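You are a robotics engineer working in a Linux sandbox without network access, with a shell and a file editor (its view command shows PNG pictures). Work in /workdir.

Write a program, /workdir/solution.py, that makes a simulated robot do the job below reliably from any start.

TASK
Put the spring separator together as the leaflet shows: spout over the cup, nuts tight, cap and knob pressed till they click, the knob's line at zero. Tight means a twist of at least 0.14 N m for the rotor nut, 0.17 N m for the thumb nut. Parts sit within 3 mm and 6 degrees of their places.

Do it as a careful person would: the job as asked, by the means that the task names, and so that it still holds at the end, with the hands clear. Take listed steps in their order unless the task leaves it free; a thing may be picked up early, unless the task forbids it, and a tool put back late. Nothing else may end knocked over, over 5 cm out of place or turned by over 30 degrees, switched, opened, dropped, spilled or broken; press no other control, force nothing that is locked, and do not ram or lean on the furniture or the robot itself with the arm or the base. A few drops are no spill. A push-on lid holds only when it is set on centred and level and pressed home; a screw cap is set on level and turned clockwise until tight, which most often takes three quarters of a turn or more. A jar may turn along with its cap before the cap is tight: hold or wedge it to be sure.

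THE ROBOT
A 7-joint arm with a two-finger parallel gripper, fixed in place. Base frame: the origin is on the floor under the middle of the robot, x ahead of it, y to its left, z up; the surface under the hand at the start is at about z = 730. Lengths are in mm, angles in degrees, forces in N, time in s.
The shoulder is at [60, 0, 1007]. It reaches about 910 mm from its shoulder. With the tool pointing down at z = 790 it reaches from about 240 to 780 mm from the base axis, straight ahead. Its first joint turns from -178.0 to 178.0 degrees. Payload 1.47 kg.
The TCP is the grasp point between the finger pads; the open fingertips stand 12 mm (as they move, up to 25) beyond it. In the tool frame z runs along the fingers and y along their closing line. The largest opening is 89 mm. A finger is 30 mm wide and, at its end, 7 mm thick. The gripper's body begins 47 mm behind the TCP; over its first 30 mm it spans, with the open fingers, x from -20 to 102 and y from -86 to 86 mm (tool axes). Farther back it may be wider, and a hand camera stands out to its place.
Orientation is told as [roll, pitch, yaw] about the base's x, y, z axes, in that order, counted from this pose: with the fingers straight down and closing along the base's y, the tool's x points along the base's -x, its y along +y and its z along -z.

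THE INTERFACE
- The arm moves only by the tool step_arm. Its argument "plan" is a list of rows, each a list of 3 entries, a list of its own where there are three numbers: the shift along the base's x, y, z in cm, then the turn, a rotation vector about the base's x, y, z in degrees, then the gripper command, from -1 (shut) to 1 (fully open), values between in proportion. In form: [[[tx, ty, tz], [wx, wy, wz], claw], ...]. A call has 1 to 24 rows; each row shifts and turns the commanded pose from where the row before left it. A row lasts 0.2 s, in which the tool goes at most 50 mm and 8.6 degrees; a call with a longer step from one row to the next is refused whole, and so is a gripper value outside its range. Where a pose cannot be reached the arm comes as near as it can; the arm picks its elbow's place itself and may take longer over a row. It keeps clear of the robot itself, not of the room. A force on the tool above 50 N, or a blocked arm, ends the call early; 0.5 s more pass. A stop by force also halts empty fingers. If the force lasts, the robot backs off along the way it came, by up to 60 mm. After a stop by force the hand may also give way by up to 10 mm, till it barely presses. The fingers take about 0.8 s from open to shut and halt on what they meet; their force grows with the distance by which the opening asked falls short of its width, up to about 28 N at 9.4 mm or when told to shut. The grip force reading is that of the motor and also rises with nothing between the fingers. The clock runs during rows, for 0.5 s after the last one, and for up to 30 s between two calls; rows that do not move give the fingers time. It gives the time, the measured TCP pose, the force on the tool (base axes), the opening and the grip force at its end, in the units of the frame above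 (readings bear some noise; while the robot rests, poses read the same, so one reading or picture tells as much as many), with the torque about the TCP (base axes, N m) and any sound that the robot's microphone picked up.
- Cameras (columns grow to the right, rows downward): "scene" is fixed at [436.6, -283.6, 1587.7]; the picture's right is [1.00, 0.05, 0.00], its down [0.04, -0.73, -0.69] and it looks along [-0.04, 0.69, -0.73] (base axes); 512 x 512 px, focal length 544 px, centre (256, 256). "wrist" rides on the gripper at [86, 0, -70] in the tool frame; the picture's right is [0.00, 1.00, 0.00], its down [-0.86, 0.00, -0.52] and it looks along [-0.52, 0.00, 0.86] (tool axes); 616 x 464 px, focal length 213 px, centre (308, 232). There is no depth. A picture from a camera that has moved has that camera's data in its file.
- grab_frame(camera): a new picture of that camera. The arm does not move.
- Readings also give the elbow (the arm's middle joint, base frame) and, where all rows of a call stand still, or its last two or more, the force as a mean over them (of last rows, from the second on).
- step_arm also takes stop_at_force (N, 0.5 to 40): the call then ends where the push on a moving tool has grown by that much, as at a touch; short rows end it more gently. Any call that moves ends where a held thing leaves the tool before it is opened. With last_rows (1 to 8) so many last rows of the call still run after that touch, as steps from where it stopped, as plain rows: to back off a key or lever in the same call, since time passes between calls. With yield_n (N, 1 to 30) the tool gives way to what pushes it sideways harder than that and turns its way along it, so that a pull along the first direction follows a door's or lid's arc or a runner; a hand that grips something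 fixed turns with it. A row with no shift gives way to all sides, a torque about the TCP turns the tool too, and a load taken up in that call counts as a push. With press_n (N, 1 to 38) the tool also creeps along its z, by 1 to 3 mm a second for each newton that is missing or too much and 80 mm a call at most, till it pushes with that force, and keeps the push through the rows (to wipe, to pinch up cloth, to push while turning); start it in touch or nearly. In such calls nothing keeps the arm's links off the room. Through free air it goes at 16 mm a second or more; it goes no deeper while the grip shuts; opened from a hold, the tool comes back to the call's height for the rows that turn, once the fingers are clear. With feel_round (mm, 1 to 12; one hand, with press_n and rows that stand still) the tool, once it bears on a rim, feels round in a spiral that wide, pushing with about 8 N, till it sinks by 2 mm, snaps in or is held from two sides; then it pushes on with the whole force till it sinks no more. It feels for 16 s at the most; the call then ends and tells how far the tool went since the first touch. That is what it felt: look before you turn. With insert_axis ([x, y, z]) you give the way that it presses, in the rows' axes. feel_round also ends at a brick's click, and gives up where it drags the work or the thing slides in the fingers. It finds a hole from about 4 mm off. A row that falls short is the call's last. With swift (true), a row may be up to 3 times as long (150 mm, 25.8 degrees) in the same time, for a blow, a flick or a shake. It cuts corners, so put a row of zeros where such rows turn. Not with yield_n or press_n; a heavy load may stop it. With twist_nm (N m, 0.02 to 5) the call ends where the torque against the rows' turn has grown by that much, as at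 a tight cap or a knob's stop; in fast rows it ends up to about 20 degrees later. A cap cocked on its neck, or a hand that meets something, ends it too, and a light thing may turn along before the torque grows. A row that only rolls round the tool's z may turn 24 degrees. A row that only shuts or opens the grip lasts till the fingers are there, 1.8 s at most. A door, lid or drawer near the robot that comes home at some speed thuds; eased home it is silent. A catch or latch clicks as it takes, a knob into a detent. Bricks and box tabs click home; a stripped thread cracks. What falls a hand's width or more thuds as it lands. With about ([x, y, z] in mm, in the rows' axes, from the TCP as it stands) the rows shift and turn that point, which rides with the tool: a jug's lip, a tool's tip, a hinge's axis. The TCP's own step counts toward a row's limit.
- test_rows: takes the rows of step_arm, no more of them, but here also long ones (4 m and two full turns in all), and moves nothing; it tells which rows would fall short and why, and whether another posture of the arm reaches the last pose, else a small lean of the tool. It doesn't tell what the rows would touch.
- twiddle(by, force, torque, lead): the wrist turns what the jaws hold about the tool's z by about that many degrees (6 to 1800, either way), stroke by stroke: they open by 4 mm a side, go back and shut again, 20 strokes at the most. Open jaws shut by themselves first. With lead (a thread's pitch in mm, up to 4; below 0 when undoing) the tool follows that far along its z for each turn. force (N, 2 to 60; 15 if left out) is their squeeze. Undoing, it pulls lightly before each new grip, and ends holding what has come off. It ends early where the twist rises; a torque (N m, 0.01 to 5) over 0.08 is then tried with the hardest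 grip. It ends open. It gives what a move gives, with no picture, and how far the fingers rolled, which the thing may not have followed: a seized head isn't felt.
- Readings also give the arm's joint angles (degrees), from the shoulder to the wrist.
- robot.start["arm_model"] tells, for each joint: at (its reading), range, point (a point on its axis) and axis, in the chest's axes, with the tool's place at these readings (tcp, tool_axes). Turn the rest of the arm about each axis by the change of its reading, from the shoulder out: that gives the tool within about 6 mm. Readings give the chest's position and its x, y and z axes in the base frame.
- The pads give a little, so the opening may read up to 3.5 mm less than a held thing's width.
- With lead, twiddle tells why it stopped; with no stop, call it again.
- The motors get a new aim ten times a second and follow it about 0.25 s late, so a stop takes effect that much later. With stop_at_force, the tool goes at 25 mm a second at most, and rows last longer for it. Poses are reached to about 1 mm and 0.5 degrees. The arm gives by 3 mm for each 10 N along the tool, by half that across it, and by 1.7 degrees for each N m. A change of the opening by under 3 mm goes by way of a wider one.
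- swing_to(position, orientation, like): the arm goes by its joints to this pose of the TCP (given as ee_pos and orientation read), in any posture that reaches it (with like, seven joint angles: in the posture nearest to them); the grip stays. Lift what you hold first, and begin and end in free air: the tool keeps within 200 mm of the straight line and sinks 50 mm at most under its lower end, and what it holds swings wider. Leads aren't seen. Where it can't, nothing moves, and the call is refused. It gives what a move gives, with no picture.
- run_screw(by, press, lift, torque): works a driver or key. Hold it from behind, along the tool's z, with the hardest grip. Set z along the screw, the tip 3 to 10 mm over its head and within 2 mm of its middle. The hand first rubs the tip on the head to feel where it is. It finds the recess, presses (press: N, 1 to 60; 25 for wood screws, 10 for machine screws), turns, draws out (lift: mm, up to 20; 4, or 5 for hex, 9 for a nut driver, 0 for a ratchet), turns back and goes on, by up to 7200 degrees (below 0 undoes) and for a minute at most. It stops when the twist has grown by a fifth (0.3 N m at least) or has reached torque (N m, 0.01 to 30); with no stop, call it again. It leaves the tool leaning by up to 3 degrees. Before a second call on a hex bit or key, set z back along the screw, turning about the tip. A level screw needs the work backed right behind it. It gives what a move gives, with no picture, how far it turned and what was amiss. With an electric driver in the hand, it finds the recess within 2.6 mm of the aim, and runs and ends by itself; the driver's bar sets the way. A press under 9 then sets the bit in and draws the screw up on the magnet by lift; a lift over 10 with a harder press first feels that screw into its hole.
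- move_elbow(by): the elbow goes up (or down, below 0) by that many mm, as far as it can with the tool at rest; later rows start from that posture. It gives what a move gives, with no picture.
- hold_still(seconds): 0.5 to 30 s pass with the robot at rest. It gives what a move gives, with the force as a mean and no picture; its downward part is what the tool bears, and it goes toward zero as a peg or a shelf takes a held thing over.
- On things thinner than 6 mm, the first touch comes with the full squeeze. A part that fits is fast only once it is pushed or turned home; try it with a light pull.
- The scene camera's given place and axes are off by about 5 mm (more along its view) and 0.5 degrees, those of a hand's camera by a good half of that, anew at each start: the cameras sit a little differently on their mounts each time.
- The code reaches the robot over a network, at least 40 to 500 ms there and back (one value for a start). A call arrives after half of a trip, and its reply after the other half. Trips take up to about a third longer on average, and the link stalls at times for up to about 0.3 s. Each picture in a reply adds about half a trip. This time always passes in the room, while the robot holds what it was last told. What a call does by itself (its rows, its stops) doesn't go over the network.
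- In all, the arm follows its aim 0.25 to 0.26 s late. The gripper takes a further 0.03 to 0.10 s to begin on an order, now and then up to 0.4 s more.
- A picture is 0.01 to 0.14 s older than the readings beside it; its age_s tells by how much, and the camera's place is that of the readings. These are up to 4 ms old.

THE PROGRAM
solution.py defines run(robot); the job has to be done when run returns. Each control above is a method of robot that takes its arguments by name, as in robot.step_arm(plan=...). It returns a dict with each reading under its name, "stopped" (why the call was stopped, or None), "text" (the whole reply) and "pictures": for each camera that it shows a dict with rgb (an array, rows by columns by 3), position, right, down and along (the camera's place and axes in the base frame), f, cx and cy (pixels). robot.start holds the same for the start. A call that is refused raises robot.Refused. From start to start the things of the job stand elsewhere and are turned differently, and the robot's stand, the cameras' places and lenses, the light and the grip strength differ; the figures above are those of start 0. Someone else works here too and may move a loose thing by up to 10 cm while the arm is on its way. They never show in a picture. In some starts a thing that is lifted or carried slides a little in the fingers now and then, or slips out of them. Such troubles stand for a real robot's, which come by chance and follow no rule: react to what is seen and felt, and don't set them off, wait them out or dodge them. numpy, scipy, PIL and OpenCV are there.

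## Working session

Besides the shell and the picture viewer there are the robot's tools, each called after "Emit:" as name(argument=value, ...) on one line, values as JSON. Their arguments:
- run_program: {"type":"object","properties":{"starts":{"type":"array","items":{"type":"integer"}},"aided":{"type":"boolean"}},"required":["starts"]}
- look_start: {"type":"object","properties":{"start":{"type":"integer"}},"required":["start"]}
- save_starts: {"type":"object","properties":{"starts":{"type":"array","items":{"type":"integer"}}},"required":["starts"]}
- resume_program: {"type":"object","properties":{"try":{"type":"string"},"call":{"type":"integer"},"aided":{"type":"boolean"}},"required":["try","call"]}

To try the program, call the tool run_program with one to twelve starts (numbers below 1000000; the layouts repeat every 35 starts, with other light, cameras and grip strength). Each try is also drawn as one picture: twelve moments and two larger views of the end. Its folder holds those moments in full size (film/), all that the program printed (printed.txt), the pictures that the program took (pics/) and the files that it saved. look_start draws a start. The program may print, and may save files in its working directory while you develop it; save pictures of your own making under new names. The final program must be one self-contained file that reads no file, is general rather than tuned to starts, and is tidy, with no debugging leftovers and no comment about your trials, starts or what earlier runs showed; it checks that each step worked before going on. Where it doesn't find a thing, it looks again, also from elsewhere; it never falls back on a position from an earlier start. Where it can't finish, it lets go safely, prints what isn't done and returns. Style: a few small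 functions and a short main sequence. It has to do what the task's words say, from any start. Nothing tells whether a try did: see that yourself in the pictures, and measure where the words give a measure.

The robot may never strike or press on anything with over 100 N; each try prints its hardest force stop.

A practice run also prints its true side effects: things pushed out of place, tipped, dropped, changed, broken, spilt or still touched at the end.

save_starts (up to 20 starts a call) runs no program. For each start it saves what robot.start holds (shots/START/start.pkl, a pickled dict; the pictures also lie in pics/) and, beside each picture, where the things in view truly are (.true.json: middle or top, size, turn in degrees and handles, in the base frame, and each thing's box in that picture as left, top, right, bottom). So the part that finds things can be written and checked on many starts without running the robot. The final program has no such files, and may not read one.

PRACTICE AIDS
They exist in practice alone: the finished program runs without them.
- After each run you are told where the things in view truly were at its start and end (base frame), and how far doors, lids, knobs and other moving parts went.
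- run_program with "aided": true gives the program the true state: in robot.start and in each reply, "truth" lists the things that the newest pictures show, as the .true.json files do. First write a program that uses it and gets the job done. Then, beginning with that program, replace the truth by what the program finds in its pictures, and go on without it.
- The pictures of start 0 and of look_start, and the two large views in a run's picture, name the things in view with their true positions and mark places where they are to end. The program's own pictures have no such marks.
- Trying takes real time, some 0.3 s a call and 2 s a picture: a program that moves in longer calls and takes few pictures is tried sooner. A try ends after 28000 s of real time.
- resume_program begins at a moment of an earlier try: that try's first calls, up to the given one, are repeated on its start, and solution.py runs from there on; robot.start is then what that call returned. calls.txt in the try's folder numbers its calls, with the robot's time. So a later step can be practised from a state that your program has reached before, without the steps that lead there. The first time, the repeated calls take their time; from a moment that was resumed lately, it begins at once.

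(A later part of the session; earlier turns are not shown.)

```bash
cd /workdir; cat src/a_geometry.py src/b_kit.py src/e_arm.py
```

```text
"""Puts the spring separator together in the order of its leaflet.

Every thing is known as a small solid model whose edges are fitted to the hand camera's pictures.
Lengths are in mm and angles in degrees. Poses are 4 x 4 matrices in the robot's base frame.
"""
import re
from contextlib import suppress
from dataclasses import dataclass
from functools import cached_property
from itertools import cycle, islice, product

import cv2
import numpy as np
from numpy.linalg import inv, norm
from scipy.ndimage import gaussian_filter
from scipy.spatial import Delaunay
from scipy.spatial.distance import cdist
from scipy.spatial.transform import Rotation


class Trouble(Exception):
    """A step did not work out."""


# ---------------------------------------------------------------- poses

X, Y, UP = np.eye(3)
TOOL_DOWN = np.diag([-1.0, 1.0, -1.0])


def turn(axis, angle):
    return Rotation.from_rotvec(np.asarray(axis, float) * angle, degrees=True).as_matrix()


def pose(place=(0, 0, 0), axes=np.eye(3)):
    T = np.eye(4)
    T[:3, :3], T[:3, 3] = axes, place
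    return T


def upright(x, y, z, yaw=0.0):
    return pose((x, y, z), turn(UP, yaw))


def nudge(six):
    return pose(six[:3], turn(six[3:6], 1))


def raised(T, dz):
    return pose(UP * dz) @ T


def tool_pose(place, heading, pitch=0.0):
    """Fingers down, the camera's side toward heading; pitch swings the fingers that way too."""
    return pose(place, turn(UP, heading + 180) @ TOOL_DOWN @ turn(Y, pitch))


def carry_points(T, points):
    return np.asarray(points, float) @ T[:3, :3].T + T[:3, 3]


def unit(angle):
    a = np.radians(angle)
    return np.stack([np.cos(a), np.sin(a), 0 * a], -1)


def wrap(angle, period=360):
    return (angle + period / 2) % period - period / 2


def yaw_of(T):
    return np.degrees(np.arctan2(T[1, 0], T[0, 0]))


def tilt_of(T):
    return np.degrees(np.arccos(min(1.0, abs(T[2, 2]))))


def apart(A, B):
    return norm(A[:2, 3] - B[:2, 3])


def rotation_between(A, B):
    return Rotation.from_matrix(B[:3, :3] @ A[:3, :3].T).as_rotvec(degrees=True)


# ---------------------------------------------------------------- solids
# A solid tells which points are inside it. It lists the edges that a camera sees, and the lines that
# cover its skin, as rows of point and tangent.

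def line(a, b):
    a, b = np.array(a, float), np.array(b, float)
    count = int(2 + 1.1 * norm(b - a) ** 0.62)
    along = (np.arange(count) + 0.8) / (count + 0.6)
    return np.c_[a + along[:, None] * (b - a), np.tile((b - a) / norm(b - a), (count, 1))]


def arc(centre, radius, start=0.0, span=360.0):
    count = max(2, int((14 + 1.6 * radius) * span / 360))
    out = unit(start + span * (np.arange(count) + 0.5) / count)
    return np.c_[centre + radius * out, np.cross(UP, out)]


class Solid:
    @cached_property
    def bounds(self):
        points = skin_of([self])
        return np.array([points.min(0) - 0.3, points.max(0) + 0.3])


class Round(Solid):
    """An upright tube or cone; rims names the circles that show from above (b: bottom, t: top)."""

    def __init__(self, z, radius, bore=0.0, at=(0, 0), rims="bt"):
        self.z, self.at, self.rims = z, np.array([*at, 0.0]), rims
        self.radius, self.bore = np.resize(radius, 2), np.resize(bore, 2)

    def inside(self, P):
        r, z = np.hypot(P[..., 0] - self.at[0], P[..., 1] - self.at[1]), P[..., 2]
        return ((z > self.z[0]) & (z < self.z[1]) & (r < np.interp(z, self.z, self.radius) - 0.15)
                & (r >= np.interp(z, self.z, self.bore) * 1.005))

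    def edges(self, eye):
        found = [arc(self.at + UP * self.z[k], r) for k in (0, 1) if "bt"[k] in self.rims or eye[2] < 0
                 for r in (self.radius[k], self.bore[k]) if r]
        e, height = eye - self.at, self.z[1] - self.z[0]
        graze = (self.radius[0] + np.diff(self.radius)[0] * (e[2] - self.z[0]) / height) / (norm(e[:2]) + 1e-6)
        if abs(graze) < 1 and height > 4.5:
            for side in (-1, 1):
                out = unit(np.degrees(np.arctan2(e[1], e[0]) + side * np.arccos(graze)))
                found.append(line(*(self.at + out * r + UP * z for r, z in zip(self.radius, self.z))))
        return found

    def skin(self):
        levels = np.linspace(*self.z, 2 + int(np.ptp(self.z) / 8))
        return [arc(self.at + UP * z, np.interp(z, self.z, self.radius)) for z in levels]


class Block(Solid):
    """A box; rims names the edges that show (b: bottom, t: top, v: upright)."""

    def __init__(self, x, y, z, axes=np.eye(3), rims="btv", solid=True):
        self.low, self.high = np.array([x, y, z], float).T
        self.axes, self.solid = axes, solid
        corners = [(x[0], y[0]), (x[1], y[0]), (x[1], y[1]), (x[0], y[1])]
        self.frame = [(kind, line(axes @ a, axes @ b)) for p, q in zip(corners, corners[1:] + corners[:1])
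                      for kind, a, b in (("b", (*p, z[0]), (*q, z[0])), ("t", (*p, z[1]), (*q, z[1])),
                                         ("v", (*p, z[0]), (*p, z[1])))]
        self.lines = [edge for kind, edge in self.frame if kind in rims]

    def inside(self, P):
        Q = P @ self.axes
        return ((Q > self.low + 0.1) & (Q < self.high - 0.1)).all(-1) & self.solid

    def edges(self, eye):
        return self.lines

    def skin(self):
        return [edge for _, edge in self.frame]


class Lozenge(Solid):
    """A plate stretched over a big circle and two small ones at either side of it."""

    def __init__(self, z, radius, ear, span):
        self.z, self.radius, self.tip = z, radius, span + ear
        angle = np.degrees(np.arccos((radius - ear) / span))
        self.normal, top = unit(angle), UP * z[1]
        self.lines = []
        for half in (0, 180):
            ear_at = top + span * unit(half)
            self.lines += [arc(top, radius, half + angle, 180 - 2 * angle), arc(ear_at, ear, half - angle, 2 * angle)]
            self.lines += [line(top + radius * n, ear_at + ear * n) for n in unit(half + np.array([-angle, angle]))]

    def inside(self, P):
        Q = abs(P)
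        return ((P[..., 2] > self.z[0]) & (P[..., 2] < self.z[1]) & (Q @ self.normal < self.radius - 0.3)
                & (Q[..., 0] < self.tip - 1) & (Q[..., 1] < self.radius - 1))

    def edges(self, eye):
        return self.lines

    def skin(self):
        return self.lines + [edge - (0, 0, np.ptp(self.z), 0, 0, 0) for edge in self.lines]


def edges_of(shape, eye):
    return np.vstack([edge for solid in shape for edge in solid.edges(eye)])


def skin_of(shape):
    return np.vstack([edge for solid in shape for edge in solid.skin()])[:, :3]


def hidden_by(shape, points, eye):
    """Which points the shape hides from the eye; a ray is tried where it crosses a solid's bounds."""
    length = norm(eye - points, axis=1)
    rays, hidden = (eye - points) / length[:, None] + 1e-9, np.zeros(len(points), bool)
    for solid in shape:
        cuts = (solid.bounds[:, None] - points) / rays
        near, far = np.maximum(cuts.min(0).max(1), 0.6), np.minimum(cuts.max(0).min(1), length)
        hit = far > near
        if hit.any():
            along = near[hit, None] + (far - near)[hit, None] * np.linspace(0, 1, 32) ** 1.6
            hidden[hit] |= solid.inside(points[hit, None] + along[..., None] * rays[hit, None]).any(1)
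    return hidden


# ---------------------------------------------------------------- the kit
# The base's frame lies on the table under the spindle: x along the tie rods, -y toward the cup.
# A part's frame lies in the middle of its underside. A tint is log(R/G), log(B/G) and log(G),
# counted from the table's own.

TABLE_Z = 730.0
DECK = 48.2
PITCH = 1.0
RODS = (-68.0, 68.0)
QUARTERS = (0, 90, 180, 270)
BASE = [Block((-87, 87), (-65.3, 65), (0, DECK), rims="tv"), Block((-87, 87), (-137.1, -60), (0, 14.5), rims="t"),
        Round((48, 51.9), 47.25, rims="t"), *(Round((54, 156), 2.85, at=(x, 0), rims="") for x in RODS),
        Round((52, 61.5), 7.6, rims=""), Block((-5, 5), (-5, 5), (62, 86), rims="v"), Round((86, 99), 2.9, rims="")]
PADDLE_REST = [Block((-15.6, 15.6), (-61.8, 61.8), (0, 11.6), rims="t")]
LEAFLET = np.array([(x, 0.35 * z, z) for x in range(-220, 221, 10) for z in range(0, 271, 10)])


@dataclass(frozen=True)
class Grip:
    """A way to hold a part.

    width: what lies between the pads; spare: how much wider they open; low: the least height of the
    fingertips on the part; side: how far a pinched wall is from the part's axis.
    """
    width: float
    spare: float
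    low: float
    side: float = 0.0
    headings: tuple = tuple(range(0, 360, 15))


@dataclass(frozen=True)
class Looks:
    """From above a part has this tint within radius at this height; mark: points of a tint that tells its turn."""
    tint: tuple
    radius: float
    height: float
    mark: tuple = ()
    mark_tint: tuple = ()


@dataclass(frozen=True, eq=False)
class Kind:
    """A kind of part.

    sink: how far above its seat it first meets the machine; play: how far above its seat it is past every rim;
    ways: in how many turns it is alike; even: whether it is alike upside down too;
    thread, snap: how much of the way home is screwed or pressed; tight: the twist (N m) that it must bear;
    wriggle: how far it is turned to and fro when it sticks; stand: its height on the table.
    """
    name: str
    shape: list
    looks: Looks
    grips: list
    seats: list
    sink: float
    play: float
    ways: int = 24
    even: bool = False
    thread: float = 0.0
    snap: float = 0.0
    tight: float = 0.0
    wriggle: float = 0.0
    stand: float = 0.0

    @cached_property
    def skin(self):
        return skin_of(self.shape)

    @cached_property
    def top(self):
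        return self.skin[:, 2].max()

    @cached_property
    def radius(self):
        return norm(self.skin[:, :2], axis=1).max()

    @property
    def middle(self):
        return UP * self.top / 2

    @property
    def topples(self):
        return self.radius < 30


def wall_grips(width, low, radius, headings=range(0, 360, 15)):
    """Pinches on either side of a tube; the headings are those for its one side, and mirrored for the other."""
    mirrored = tuple(180 - heading for heading in headings)
    return [Grip(width, 16, low, radius, tuple(headings)), Grip(width, 16, low, -radius, mirrored)]


BLACK = (-0.02, 0.05, -0.9)
SPOUT = tuple((x, y, z) for x in range(-12, 13, 6) for y, z in ((-60, 62), (-70, 56), (-80, 52)))
KNOB = Kind("knob", [Round((0, 15.8), 12.1), Block((-1.2, 1.2), (1, 11), (15.8, 17), rims="t")],
            Looks(BLACK, 10, 16, tuple((0, y, 17) for y in range(5, 11)), (0, 0, 1)),
            [Grip(24.2, 12, 6)], [upright(60, -104, 16.7)], 9.3, 3.5, ways=1, snap=1.3)
CUP = Kind("cup", [Round((0, 40), (23, 27.3), (0, 24.8))], Looks((-1.14, 0.56, -1.08), 22, 40),
           [Grip(54, 12, 24)], [upright(0, -102, 16)], 6, 1.1, wriggle=11)
SPACER = Kind("spacer", [Round((0, 10), 13.6, 8.3)], Looks(BLACK, 11, 10),
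              [Grip(27.2, 12, 1.5)], [upright(0, 0, 53)], 47, 4.5, even=True)
ROTOR = Kind("rotor", [
    Round((0, 4.5), 44.05, rims="t"), Round((4.5, 26), 12.5, rims="t"),
    Block((-4.9, 4.9), (-4.9, 4.9), (25, 26), rims="t", solid=False),
    *(Block((18.3, 42.6), (-5, 5), (4.5, 13.6), turn(UP, a), "t") for a in QUARTERS),
    *(Block((21.3, 39.6), (-2.1, 2.1), (5, 13.6), turn(UP, a), "t", False) for a in QUARTERS)],
    Looks((0.02, -0.06, -0.15), 25, 13.6), [Grip(25, 12, 15)], [upright(0, 0, 63)], 37, 7, ways=4, wriggle=2)
ROTOR_NUT = Kind("rotor nut", [Round((5.2, 22), 11.9), Round((21, 22), 3.4, rims="t"), Round((0, 5.2), 7.5, rims="")],
                 Looks((0.23, -0.88, -0.35), 10, 22), [Grip(23.8, 12, 8)], [upright(0, 0, 89)],
                 11, 2.7, thread=6, tight=0.14)
PADDLE = Kind("paddle", [Block((-8.6, 8.6), (-1.95, 1.95), (0, 27.8))], Looks((0.9, -0.09, -0.8), 3, 22),
              [Grip(3.9, 12, 15, headings=(0, 180))], [upright(*(30.3 * unit(a))[:2], 68, a) for a in QUARTERS],
              9, 4.5, ways=2, even=True, stand=5)
LINER = Kind("liner", [Round((0, 40), 50.25, 48.1)], Looks((0, 0, -0.7), 40, 40),
             wall_grips(4.3, 27, 49), [upright(0, 0, 50)], 62, 2)
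DRUM = Kind("drum", [Round((0, 88), 54.6, 51.6), Block((-13.3, 13.3), (-70.6, -41), (60.7, 86.4), turn(X, 22)),
                     Block((-13.5, 13.5), (-63.2, -53), (36, 70), rims="tv")],
            Looks((-0.06, 0.01, -0.06), 50, 88, SPOUT, (1, -1, 0)),
            wall_grips(5.6, 64, 52.3, range(45, 301, 15)), [upright(0, 0, 50)], 62, 5, ways=1)
LID = Kind("lid", [Lozenge((6, 10.5), 56.7, 10.5, 68), Round((10.5, 29), 21.1, 14.75, rims="t"),
                   *(Round((10, 10.9), 3.2, at=(x, 0), rims="t") for x in RODS)],
           Looks((-0.04, 0.08, -0.6), 30, 10), [Grip(41.4, 13, 13)], [upright(0, 0, 133)], 20, 2.5, ways=2)
THUMB_NUT = Kind("thumb nut", [Round((5.6, 16), 12.3), Round((15, 16), 3, rims="t"), Round((0, 5.6), 8, rims="")],
                 Looks(BLACK, 10, 16), [Grip(24.6, 12, 4)], [upright(x, 0, 144) for x in RODS],
                 13, 3, thread=6, tight=0.17)
HOPPER = Kind("hopper", [Round((38.5, 52), 28, 25.1, rims="t"), Round((18, 38.5), (17, 28), rims=""),
                         Round((13.8, 16.8), 19.2), Round((0, 13.8), 13.7, rims="")],
              Looks((0.64, -0.9, -1.05), 22, 52), [Grip(56, 12, 37)], [upright(0, 0, 148.3)], 14, 6)
CAP = Kind("cap", [Round((6, 8.95), 28.6, rims="t"), Round((8.95, 24), 7.5, rims="t")], Looks((0, 0.03, 0.3), 24, 8.95),
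           [Grip(15.5, 12, 12)], [upright(0, 0, 194.3)], 7, 2, snap=2)
LEAFLET_ORDER = (KNOB, CUP, SPACER, ROTOR, ROTOR_NUT, PADDLE, LINER, DRUM, LID, THUMB_NUT, HOPPER, CAP)
PLAINEST_FIRST = (CUP, HOPPER, ROTOR_NUT, PADDLE, LID, CAP, ROTOR, LINER, DRUM, KNOB, SPACER, THUMB_NUT)


# ---------------------------------------------------------------- the arm

FULL_GAP = 89.2
MAX_TWIST = 150
ROW_TIME = 0.2
GIVE = 0.15
STILL = (np.zeros(3), np.zeros(3))
PATIENCE = 3600
MISHAPS = {"left the tool": "it has slipped out", "out of reach": "the arm fell short"}


class Arm:
    def __init__(self, robot):
        self.robot, self.claw, self.mount, self.held = robot, 1.0, np.eye(4), None
        self.snapped, self.camera_places, self.deadline = False, [], robot.start["time_s"] + PATIENCE
        self.take(robot.start)
        self.aim = self.tool
        model = robot.start["arm_model"]
        joints = np.array(model["point"])
        self.shoulder = np.array(robot.start["chest position"]) + joints[1]
        self.span = norm(joints[3] - joints[1]) + norm(joints[5] - joints[3])
        hand, along = np.array(model["tcp"]) - joints[5], np.array(model["axis"][6])
        self.hand_length, self.wrist_offset = abs(hand @ along), norm(np.cross(hand, along))

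    def take(self, reading):
        self.reading, self.gap = reading, reading["finger_gap"]
        for sound in re.findall("snap|pop", " ".join(re.findall("heard: (.*)", reading.get("text", "")))):
            self.snapped = sound == "snap"
        axes = Rotation.from_euler("xyz", reading["orientation"], degrees=True).as_matrix()
        self.tool = pose(reading["ee_pos"], axes @ TOOL_DOWN)
        return reading

    def call(self, control, **arguments):
        if self.reading["time_s"] > self.deadline:
            raise Trouble("the time is up")
        try:
            return self.take(control(**arguments))
        except self.robot.Refused as refusal:
            raise Trouble(f"a move was refused ({refusal})") from refusal

    def look(self):
        """A view from the hand; the camera's pose tells the tool's more finely than the readings do."""
        picture = self.robot.grab_frame(camera="wrist")["pictures"]["wrist"]
        self.camera_places.append(carry_points(inv(self.tool), picture["position"]))
        view = View(picture, self.mount, np.median(self.camera_places, 0), self.gap)
        self.tool = view.tool
        return view

    def bearing(self, place):
        return np.degrees(np.arctan2(*(place - self.shoulder)[1::-1]))

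    def twist(self, T):
        return wrap(yaw_of(T) - self.bearing(T[:3, 3]))

    def slack(self, T):
        """How much farther the arm could stretch at this pose."""
        flange = T[:3, 3] - self.hand_length * T[:3, 2] - self.shoulder
        return self.span - np.hypot(flange @ T[:3, 2], norm(np.cross(flange, T[:3, 2])) - self.wrist_offset)

    def reaches(self, T, margin):
        return margin < self.slack(T) < 440 and abs(self.twist(T)) < MAX_TWIST

    def within_reach(self, T):
        """The pose itself, or the same place with the tool leaning outward as far as it must."""
        outward = unit(self.bearing(T[:3, 3]))
        for _ in range(400):
            if self.slack(T) > 4:
                break
            if T[:3, 2] @ outward < 0.8:
                T = pose(T[:3, 3], turn(np.cross(outward, UP), 0.5) @ T[:3, :3])
            else:
                T = pose(-3 * outward) @ T
        return T

    def pointing_at(self, point, distance, twist=0, lean=0):
        """A pose from which the tool points at a spot, leaning outward as far as the reach needs."""
        bearing = self.bearing(point)
        for lean in range(lean, 61, 4):
            axes = turn(unit(bearing - 90), lean) @ tool_pose(point, bearing + twist)[:3, :3]
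            T = pose(point - distance * axes[:, 2], axes)
            if self.slack(T) > 15:
                break
        return self.within_reach(T)

    def arc(self, A, B):
        """Poses from A, where the hand is, to B that swing round the shoulder and never wind the wrist past its stop."""
        def polar(T):
            yaw = yaw_of(T)
            lean = Rotation.from_matrix(turn(UP, -yaw - 180) @ T[:3, :3] @ TOOL_DOWN).as_rotvec(degrees=True)
            return np.r_[self.bearing(T[:3, 3]), norm((T[:3, 3] - self.shoulder)[:2]), T[2, 3], self.twist(T), lean]

        a, b, last_joint = polar(A), polar(B), self.reading["joint angles"][6]
        a[3] = wrap(a[3] + last_joint) - last_joint
        path = []
        for bearing, radius, z, twist, *lean in np.linspace(a, b, 13):
            place = np.r_[(self.shoulder + radius * unit(bearing))[:2], z]
            path.append(self.within_reach(pose(place, turn(UP, bearing + twist + 180) @ turn(lean, 1) @ TOOL_DOWN)))
        return path

    def step(self, rows, **options):
        """Runs rows of (shift in mm, rotation vector), in as many calls as it takes."""
        plan = [[[float(v) / 10 for v in shift], [float(v) for v in spin], self.claw] for shift, spin in rows]
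        for first in range(0, len(plan), 24):
            reply = self.call(self.robot.step_arm, plan=plan[first:first + 24], **options)
            for words, mishap in MISHAPS.items():
                if words in reply["text"]:
                    self.aim = self.tool
                    raise Trouble(mishap)
            if reply["stopped"]:
                break
        return self.reading

    def unloaded(self):
        """Where the tool would be if the force on it were taken away."""
        force, along = np.array(self.reading["contact_force"]), self.tool[:3, 2]
        return self.tool[:3, 3] - GIVE * (force + along * (force @ along))

    def follow(self, path, speed=150, spin_rate=41.5, settle=2, **options):
        """Goes through the poses at up to speed (mm/s) and spin_rate (degrees/s); tells whether it got to the last.

        The hand comes to rest at random round the commanded pose, so the aim only leans toward each reading,
        and not at all while something pulls the hand aside.
        """
        rows, last = [], self.aim
        for T in path:
            shift, spin = T[:3, 3] - last[:3, 3], rotation_between(last, T)
            count = max(1, int(np.ceil(max(norm(shift) / speed, norm(spin) / spin_rate) / ROW_TIME)))
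            rows += [(shift / count, spin / count)] * count
            last = T
        stopped = self.step(rows + [STILL] * settle, **options)["stopped"]
        miss, spin = self.unloaded() - last[:3, 3], rotation_between(last, self.tool)
        if stopped and norm(shift) > 1:
            last = pose(shift * (miss @ shift) / (shift @ shift)) @ last
            miss = self.unloaded() - last[:3, 3]
        trust = 1 if norm(miss) > 2.5 or norm(spin) > 1.5 else 0.35
        if not stopped and norm(self.reading["contact_force"][:2]) > 1.8:
            trust = 0
        self.aim = pose(last[:3, 3] + trust * miss, turn(spin, trust) @ last[:3, :3])
        return not stopped

    def approach(self, T, speed=25, force=5):
        """Goes straight to the pose and tells whether it got there without a touch."""
        return self.follow([self.within_reach(T)], speed, stop_at_force=force)

    def open_to(self, gap):
        self.claw = float(np.clip(2 * gap / FULL_GAP - 1, -1, 1))
        self.step([STILL])

    def holds(self, grip):
        return self.claw == -1 and self.gap > grip.width - 2.7

    def raise_elbow(self):
        """Brings the elbow back over the line from shoulder to hand, if it has wandered to the side."""
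        wrist = self.tool[:3, 3] - self.hand_length * self.tool[:3, 2]
        if abs((self.reading["elbow"] - self.shoulder) @ unit(self.bearing(wrist) + 90)) > 25:
            self.call(self.robot.move_elbow, by=100)

    def straighten(self, height):
        """If shoulder or wrist have flipped over, rises to that height and swings back into the plain posture."""
        _, _, upper_arm, _, forearm, wrist, _ = self.reading["joint angles"]
        if abs(upper_arm) < 70 and abs(forearm) < 80 and wrist > 0:
            return
        place = np.r_[self.aim[:2, 3], max(height, self.aim[2, 3])]
        with suppress(Trouble):
            self.follow([self.within_reach(pose(place, self.aim[:3, :3]))], speed=100)
        T = self.within_reach(tool_pose(place, self.bearing(place)))
        angles = Rotation.from_matrix(T[:3, :3] @ TOOL_DOWN).as_euler("xyz", degrees=True)
        with suppress(Trouble):
            self.call(self.robot.swing_to, position=T[:3, 3].tolist(), orientation=angles.tolist(),
                      like=[float(self.bearing(place)), 10, 0, 110, 0, 65, 0])
        self.aim = self.tool
```

```bash
cd /workdir; cat src/c_vision.py src/d_finding.py
```

```text
# ---------------------------------------------------------------- seeing

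CAMERA_AXES = np.array([[0, 1, 0], [-0.85584, 0, -0.51724], [-0.51724, 0, 0.85584]]).T
ON_TABLE = (6, 6, 0, 0, 0, 8)


class View:
    """A picture with its camera's pose.

    mount corrects the pose that is given with it; in_tool is that given place in the tool's frame.
    """

    def __init__(self, picture, mount=np.eye(4), in_tool=(0, 0, 0), gap=None):
        axes = Rotation.from_matrix(np.c_[picture["right"], picture["down"], picture["along"]]).as_matrix()
        given = pose(picture["position"], axes)
        self.camera, self.tool = given @ mount, given @ inv(pose(in_tool, CAMERA_AXES))
        self.focal, self.centre = picture["f"], np.array([picture["cx"], picture["cy"]]) - 0.5
        self.image = picture["rgb"].astype(np.float32)
        self.free = np.zeros(self.image.shape[:2], np.uint8)
        self.free[3:-3, 3:-3] = 1
        if gap is not None:
            self.blank_hand(gap / 2)

    def blank_hand(self, half):
        tip = fingertip(2 * half)
        self.free[388:] = 0
        for side in (-1, 1):
            for x, y, z in ((15.7, (half - 0.7, half + 8.5), (tip - 38, tip)), (17, (half, half + 17), (-30, tip - 19)),
                            (15, (half + 8, half + 30), (-50, tip - 42))):
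                outline = self.pixels(carry_points(self.tool, list(product((-x, x), side * np.array(y), z))))
                cv2.fillConvexPoly(self.free, cv2.convexHull(outline.round().astype(np.int32)), 0)

    def pixels(self, points, camera=None):
        Q = carry_points(inv(self.camera if camera is None else camera), points)
        return self.centre + self.focal * Q[..., :2] / np.maximum(Q[..., 2:], 1)

    def on_level(self, uv, z):
        ray = self.camera[:3, :3] @ np.r_[(uv - self.centre) / self.focal, 1]
        return self.camera[:3, 3] + ray * (z - self.camera[2, 3]) / ray[2]

    def sees(self, uv):
        return self.sample(uv, self.free, cv2.INTER_NEAREST) > 0

    def sample(self, uv, image=None, how=cv2.INTER_CUBIC):
        image = self.image if image is None else image
        grid = uv.astype(np.float32).reshape(-1, uv.shape[-2], 2)
        values = cv2.remap(image, grid, None, how, borderMode=cv2.BORDER_REPLICATE)
        return values.reshape(uv.shape[:-1] + image.shape[2:])

    def steps_across(self, uv, normals, width):
        """Along each normal: where the colour changes fastest, and how strongly (0 to 1)."""
        offsets = np.arange(-width - 1, width + 1.01, 0.5)
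        tangents = normals[:, ::-1] * [1, -1]
        profile = sum(self.sample((uv + k * tangents)[:, None] + offsets[:, None] * normals[:, None])
                      for k in (-1, 0, 1)) / 3
        slope = norm(profile[:, 2:] - profile[:, :-2], axis=2) / (profile[:, 1:-1].mean(2) + 40)
        a, b, c = slope[:, :-2], slope[:, 1:-1], slope[:, 2:]
        peak = (b > a) & (b >= c)
        places = offsets[2:-2] + peak * 0.25 * (a - c) / np.minimum(a - 2 * b + c, -1e-9)
        return places, peak * b ** 2 / (b ** 2 + 0.01) * (0.5 + 0.5 * b / (b + 0.3))


def visible_edges(shape, T, view, camera, screens=()):
    """The model's edge points that this view shows, with their normals in the picture."""
    eye = (inv(T) @ camera)[:3, 3]
    edges = edges_of(shape, eye)
    edges = edges[view.sees(view.pixels(carry_points(T, edges[:, :3]), camera))]
    for other, U in [(shape, T), *screens]:
        edges = edges[~hidden_by(other, carry_points(inv(U) @ T, edges[:, :3]), (inv(U) @ camera)[:3, 3])]
    uv, ahead = (view.pixels(carry_points(T, edges[:, :3] + k * edges[:, 3:]), camera) for k in (0, 0.1))
    return edges[:, :3], (ahead - uv)[:, ::-1] * [1, -1] / (norm(ahead - uv, axis=1)[:, None] + 1e-9)


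@dataclass
class Fit:
    pose: np.ndarray
    score: float = 0.0
    points: int = 0
    mount: np.ndarray = None


def fit(shape, start, views, spread=ON_TABLE, blurs=(3, 1.5, 0.7), screens=(), frame=None, mount_spread=(0,) * 6):
    """Moves a model from start till its edges lie on the pictures' edges.

    spread is how far it may be off along and about the axes of frame (its own, if none is given),
    mount_spread the same for the camera on its mount; blurs are the match widths in pixels.
    """
    frame = start if frame is None else frame
    spread = np.r_[spread, mount_spread].astype(float)
    free, state = np.flatnonzero(spread), np.zeros(12)

    def poses(s):
        return frame @ nudge(s[:6]) @ inv(frame) @ start, nudge(s[6:])

    def project(s):
        T, mount = poses(s)
        return [view.pixels(carry_points(T, P), view.camera @ mount) for view, P, _ in seen]

    for blur in blurs:
        T, mount = poses(state)
        seen = [(view, *visible_edges(shape, T, view, view.camera @ mount, screens)) for view in views]
        seen = [entry for entry in seen if len(entry[1])]
        if not seen:
            return Fit(T, 0.0, 0, mount)
        uv, normals = project(state), np.vstack([entry[2] for entry in seen])
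        places, strength = map(np.vstack, zip(*(view.steps_across(at, n, np.ceil(2 + 2 * blur))
                                                for (view, _, n), at in zip(seen, uv))))
        slopes = np.stack([((np.vstack(project(state + 0.02 * e)) - np.vstack(uv)) * normals).sum(1) / 0.02
                           for e in np.eye(12)[free]], 1)
        step = np.zeros(len(free))
        for _ in range(12):
            match = strength * np.exp(-0.5 * ((places - (slopes @ step)[:, None]) / blur) ** 2)
            total = match.sum(1)
            weight, target = total / (total + 0.25) / blur ** 2, (match * places).sum(1) / (total + 1e-9)
            step = np.linalg.solve(slopes.T @ (slopes * weight[:, None]) + np.diag(spread[free] ** -2),
                                   slopes.T @ (weight * target) - state[free] / spread[free] ** 2)
        state[free] += step
    T, mount = poses(state)
    return Fit(T, match.max(1).mean(), len(match), mount)


def best_fit(shape, starts, views, spread, **options):
    """The best of the fits from several starts; the first is kept unless another is clearly better."""
    fits = [fit(shape, start, views, spread, **options) for start in starts]
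    return max(fits, key=lambda found: found.score * (1.1 if found is fits[0] else 1))


def guess_base(view):
    """The base's rough pose from its green top faces, or None."""
    logs = np.log(cv2.GaussianBlur(view.image, (0, 0), 0.8) + 8)
    red, green, blue = (logs - np.median(logs[view.free > 0], axis=0)).transpose(2, 0, 1)
    teal = ((green - red > 0.13) & (blue - green < 0.75 * (green - red)) & (blue > red)).astype(np.uint8) & view.free
    count, _, stats, centres = cv2.connectedComponentsWithStats(cv2.dilate(teal, np.ones((3, 3))))
    x, y = np.mgrid[-80:81:16, -130:61:14].reshape(2, -1)
    faces = np.c_[x, y, np.where(y > -65, 48, 14)]
    green_at = faces[(np.hypot(x, y) > 52) & (np.hypot(x, y + 104) > 34)]
    outside = np.vstack(Block((-96, 96), (-146, 74), (0, 20), rims="t").lines)[:, :3]
    other_at = np.vstack([faces[np.hypot(x, y) < 42], outside])
    shifts = np.mgrid[-60:61:5, -60:61:5, 0:1].reshape(3, -1).T
    best = (0.45, None)
    for blob in 1 + np.argsort(-stats[1:, cv2.CC_STAT_AREA])[:2]:
        middle = view.on_level(centres[blob], TABLE_Z + 30)
        for yaw in range(0, 360, 5):
            T = upright(*(middle + 36 * unit(yaw + 90))[:2], TABLE_Z, yaw)
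            on, off = (view.sample(view.pixels(shifts[:, None] + carry_points(T, P)), teal, cv2.INTER_NEAREST).mean(1)
                       for P in (green_at, other_at))
            k = (on - off).argmax()
            best = max(best, (on[k] - off[k], pose(shifts[k]) @ T), key=lambda entry: entry[0])
    return best[1]


def fingertip(gap):
    """How far the fingertips stand beyond the TCP at this opening."""
    return np.interp(gap, (0, 20, 36, 53, 71, 89), (24.5, 24.7, 24, 22, 18.2, 12))


# ---------------------------------------------------------------- finding things on the table

CELL = 1.5


def tint_match(kind, tints):
    return np.exp(-0.5 * (((np.asarray(tints) - kind.looks.tint) / (0.25, 0.25, 0.5)) ** 2).sum(-1))


def peaks_of(value, least):
    return (value == cv2.dilate(value, np.ones((15, 15)))) & (value > max(least, 0.3 * value.max()))


class Chart:
    """Views laid onto level planes round the base; an edge that truly lies at a level shows sharply there."""

    def __init__(self, views, base):
        self.views, self.base, self.levels, self.tints = views, base, {}, []
        grid = np.meshgrid(np.arange(-480, 430, CELL), np.arange(-340, 280, CELL), 0)
        self.spots = carry_points(base, np.dstack(grid))
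        for view in views:
            logs = np.log(view.image + 8)
            uv = view.pixels(self.spots[30:-70:8, 70:-60:8].reshape(-1, 3))
            logs -= np.median(view.sample(uv[view.sees(uv)], logs), 0)
            self.tints.append(np.dstack([logs[..., 0] - logs[..., 1], logs[..., 2] - logs[..., 1], logs[..., 1]]))

    def samples(self, points):
        """Each view's tints at the points, and their weights: the steeper the look, the greater."""
        for view, tints in zip(self.views, self.tints):
            uv, rays = view.pixels(points), view.camera[:3, 3] - points
            weight = view.sees(uv) * np.maximum(rays[..., 2] / norm(rays, axis=-1), 0) ** 3
            yield view.sample(uv, tints, cv2.INTER_LINEAR), weight[..., None].astype(np.float32)

    def views_near(self, spot):
        nearest = sorted(self.views, key=lambda view: norm(view.camera[:3, 3] - spot))
        return sorted(nearest, key=lambda view: not view.sees(view.pixels([spot]))[0])[:4]

    def tints_at(self, points):
        samples = list(self.samples(points))
        return sum(tints * weight for tints, weight in samples) / (sum(weight for _, weight in samples) + 1e-6)

    def edges_at(self, z):
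        """The edges at this height, as vectors at twice the angle of their normals."""
        if z not in self.levels:
            edges, total = 0, 0.15
            for tints, weight in self.samples(self.spots + UP * z):
                x, y = cv2.Sobel(tints, -1, 1, 0), cv2.Sobel(tints, -1, 0, 1)
                doubled = np.dstack([(x * x - y * y).sum(2), 2 * (x * y).sum(2)])
                edges += weight * doubled / ((x * x + y * y).sum(2, keepdims=True) + 0.3)
                total += weight
            self.levels[z] = edges / total
        return self.levels[z]

    def votes(self, edges):
        """How well these level edges match with their origin at each spot."""
        votes = 0
        for z in np.unique(edges[:, 2]):
            x, y, _, along_x, along_y, _ = edges[edges[:, 2] == z].T
            half = int(max(abs(x).max(), abs(y).max()) / CELL) + 1
            kernel = np.zeros((2, 2 * half + 1, 2 * half + 1))
            rows, columns = np.round(np.array([y, x]) / CELL).astype(int) + half
            kernel[:, rows, columns] = along_y ** 2 - along_x ** 2, -2 * along_x * along_y
            votes += sum(cv2.filter2D(self.edges_at(z)[..., k], -1, kernel[k], borderType=cv2.BORDER_CONSTANT)
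                         for k in (0, 1))
        return votes / len(edges)

    def likely_spots(self, kind, floor=0):
        """Where a part of this kind may stand at that height, by its tint and its circles; the likeliest first."""
        looks, eye = kind.looks, np.array([0, 0.01, 3000])
        disc = cv2.getStructuringElement(cv2.MORPH_ELLIPSE, (2 * int(looks.radius / CELL) + 1,) * 2)
        tints = self.tints_at(self.spots + UP * (floor + kind.stand + looks.height))
        value = tint_match(kind, cv2.filter2D(tints, -1, disc / disc.sum()))
        rounds = [solid for solid in kind.shape if isinstance(solid, Round) and not solid.at.any()]
        if rounds:
            rims = edges_of(rounds, eye)
            rims = rims[(abs(rims[:, 5]) < 0.01) & (rims[:, 2] > 1) & ~hidden_by(rounds, rims[:, :3], eye)]
            value *= self.votes(rims + (0, 0, floor, 0, 0, 0))
        peaks = peaks_of(value, 0.1)
        return self.spots[peaks][np.argsort(-value[peaks])][:8] + UP * floor

    def patches(self, kind):
        """Patches of the part's tint and size, on the table or on the machine, as rows of place and strength."""
        x, y, _ = np.moveaxis(carry_points(inv(self.base), self.spots), 2, 0)
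        found, size = [], max(8, kind.radius) / CELL
        for z in (4, 14, 26, 58, 80, 150):
            value = tint_match(kind, self.tints_at(self.spots + UP * z))
            value = cv2.GaussianBlur(value, (0, 0), 0.4 * size) - 1.8 * cv2.GaussianBlur(value, (0, 0), 1.5 * size)
            peaks = peaks_of(value * (z < 30 or (abs(x) < 95) & (abs(y) < 75)), 0.03)
            found.append(np.c_[self.spots[peaks] + UP * z, value[peaks]])
        return np.vstack(found)

    def likeness(self, part):
        """How well the tint at the part's place agrees with its own."""
        kind = part.kind
        rings = [UP * kind.looks.height + k * kind.looks.radius * unit(np.arange(0, 360, 30)) for k in (0.7, 1)]
        if part.tilt > 30:
            rings = [kind.middle + k * (kind.skin - kind.middle) for k in (0.5, 0.8)]
        return max(tint_match(kind, self.tints_at(carry_points(part.pose, ring)).mean(0)) for ring in rings)

    def middle_near(self, kind, place):
        """The middle of the space near this place that has the part's tint in every view."""
        grid = place + np.mgrid[-30:31:2, -30:31:2, -24:25:2].transpose(1, 2, 3, 0)
        value = np.min([tint_match(kind, tints) for tints, _ in self.samples(grid)], 0) * (grid[..., 2] > TABLE_Z)
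        value = gaussian_filter(value, max(8, kind.radius) / 4, mode="constant")
        return grid.reshape(-1, 3)[value.argmax()]

    def turned_to_mark(self, kind, T):
        """The pose turned to where the part's mark shows best, and how clearly it shows there."""
        points = np.array([carry_points(T @ upright(0, 0, 0, angle), kind.looks.mark) for angle in range(360)])
        value = self.tints_at(points).mean(1) @ kind.looks.mark_tint
        value -= (np.roll(value, 35) + np.roll(value, -35)) / 2
        return T @ upright(0, 0, 0, value.argmax()), value.max()

    def leaflet(self):
        """Points on the leaflet that leans behind the base, found by its straight foot; none if it isn't near."""
        best = (0.4, np.zeros((0, 3)))
        behind = carry_points(inv(self.base), self.spots)[..., 1] > 85
        for yaw in np.arange(-20, 20.1, 1):
            votes = self.votes(line(-215 * unit(yaw) + UP * 5, 215 * unit(yaw) + UP * 5)) * behind
            if votes.max() > best[0]:
                foot = self.spots[np.unravel_index(votes.argmax(), votes.shape)]
                best = votes.max(), carry_points(upright(*foot, yaw_of(self.base) + yaw), LEAFLET - 8 * Y)
        return best[1]


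@dataclass(eq=False)
class Part:
    kind: Kind
    pose: np.ndarray
    score: float

    @property
    def middle(self):
        return carry_points(self.pose, self.kind.middle)

    @property
    def foot(self):
        return carry_points(self.pose, self.kind.skin)[:, 2].min()

    @property
    def tilt(self):
        return np.degrees(np.arccos(np.clip(self.pose[2, 2], -1, 1)))


def loose_spread(kind, reach):
    return reach, reach, 0, 0, 0, 8 * (kind.ways < 24)


def identify(chart, kind, spot, screens):
    """How well a part of this kind fits what stands at the spot."""
    views, T = chart.views_near(spot), upright(*spot[:2], TABLE_Z + kind.stand)
    if kind.looks.mark:
        T = fit(kind.shape[:1], T, views, (3, 3, 0, 0, 0, 0), screens=screens).pose
        T, clearness = chart.turned_to_mark(kind, T)
        if clearness < 0.33:
            return Fit(T)
    elif kind.ways < 24:
        T = max((fit(kind.shape, T @ upright(0, 0, 0, yaw), views[:2], loose_spread(kind, 3), (2, 1))
                 for yaw in range(0, 360 // kind.ways, 12)), key=lambda found: found.score).pose
    found = fit(kind.shape, T, views, loose_spread(kind, 3), (2, 1, 0.7), screens)
    dbg('identify', kind.name, carry_points(inv(chart.base), found.pose[:3, 3]), found.score)
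    return found


def find_parts(chart, wanted, known=()):
    """The parts besides the known ones that stand on the table, of each kind as many as are wanted at most."""
    def vacant(spot):
        x, y, _ = carry_points(inv(chart.base), spot)
        return (abs(x) > 90 or not -140 < y < 68) and all(
            apart(part.pose, pose(spot)) > part.kind.looks.radius + 10 for part in [*known, *parts])

    parts = []
    for kind in filter(wanted.count, PLAINEST_FIRST):
        screens = [(BASE, chart.base)] + [(part.kind.shape, part.pose) for part in [*known, *parts]]
        fits = [identify(chart, kind, spot, screens) for spot in filter(vacant, chart.likely_spots(kind))]
        for found in sorted(fits, key=lambda found: -found.score):
            lacking = sum(part.kind is kind for part in parts) < wanted.count(kind)
            if lacking and found.score > (0.09 if kind is DRUM else 0.15) and vacant(found.pose[:3, 3]):
                parts.append(Part(kind, found.pose, found.score))
    return parts


def still_there(chart, part, screens):
    kind = part.kind
    found = fit(kind.shape, part.pose, chart.views_near(part.middle), loose_spread(kind, 1.5), (2, 1, 0.7), screens)
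    dbg('there', kind.name, apart(found.pose, part.pose), found.score, part.score, chart.likeness(part))
    return apart(found.pose, part.pose) < 3 and found.score > 0.4 * part.score and chart.likeness(part) > 0.1


def lies(kind):
    """Turns from which a fit finds any way in which the part may have come to rest."""
    spins = (0,) if kind.ways == 24 or kind.looks.mark else range(0, 360 // kind.ways, 15)
    found = [turn(UP, spin) for spin in spins]
    if kind.topples:
        found += [turn(X, 180)] + [turn(UP, heading) @ turn(X, tilt) @ turn(UP, spin) for heading, tilt, spin
                                   in product(range(0, 360, 30), (55, 90), spins[::6])]
    return found


def sunk(kind, T, base):
    """How deep a part at this pose would be in the table or in the base."""
    x, y, z = carry_points(inv(base) @ T, kind.skin).T
    return (np.select([(abs(x) < 84) & (abs(y) < 62), (abs(x) < 84) & (abs(y + 99) < 35)], [DECK, 14]) - z).max()


def right_way_up(chart, part):
    """Settles which end is the part's top and where its mark is, as far as its outline leaves that open."""
    kind = part.kind
    flipped = part.pose @ pose(2 * kind.middle, turn(X, 180))
    if kind.even and part.tilt > 95:
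        part.pose = flipped
    if kind.looks.mark:
        choices = [chart.turned_to_mark(kind, T) for T in (part.pose, flipped)[:1 + kind.topples]]
        T, clearness = max(choices, key=lambda choice: choice[1])
        dbg('mark', [c[1] for c in choices])
        part.pose = T if clearness > 0.33 else min(choices, key=lambda choice: choice[0][2, 2])[0]


def recognise(chart, kind, guess, screens):
    """The part as it stands or lies at about the guessed pose; its score tells whether it is there at all."""
    def fitted(T, blurs, spread=(4, 4, 3, 10, 10, 10)):
        found = fit(kind.shape, T, chart.views, spread, blurs, screens, frame=pose(carry_points(T, kind.middle)))
        part = Part(kind, found.pose, found.score)
        part.score *= sunk(kind, part.pose, chart.base) < 2.5 and found.points > 25
        return part

    middle = carry_points(guess, kind.middle)
    if kind.topples:
        middle = chart.middle_near(kind, middle)
    starts = [pose(middle, axes) @ pose(-kind.middle) for axes in lies(kind)]
    starts = [raised(T, max(0, sunk(kind, T, chart.base))) for T in [guess, *starts]]
    rough = sorted((fitted(T, (5, 3, 1.5)) for T in starts), key=lambda part: -part.score)
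    part = max((fitted(part.pose, (2, 1, 0.7)) for part in rough[:6]), key=lambda part: part.score)
    right_way_up(chart, part)
    if part.tilt < 8 and part.foot < TABLE_Z + 2:
        part = fitted(upright(*part.pose[:2, 3], TABLE_Z, yaw_of(part.pose)), (2, 1, 0.7), (2, 2, 0, 0, 0, 3))
    elif kind is DRUM:
        part = fitted(part.pose, (3, 2, 1, 0.7))
    dbg('RECOGNISED', kind.name, part.middle, part.tilt, part.foot - TABLE_Z, part.score, chart.likeness(part))
    return part
```

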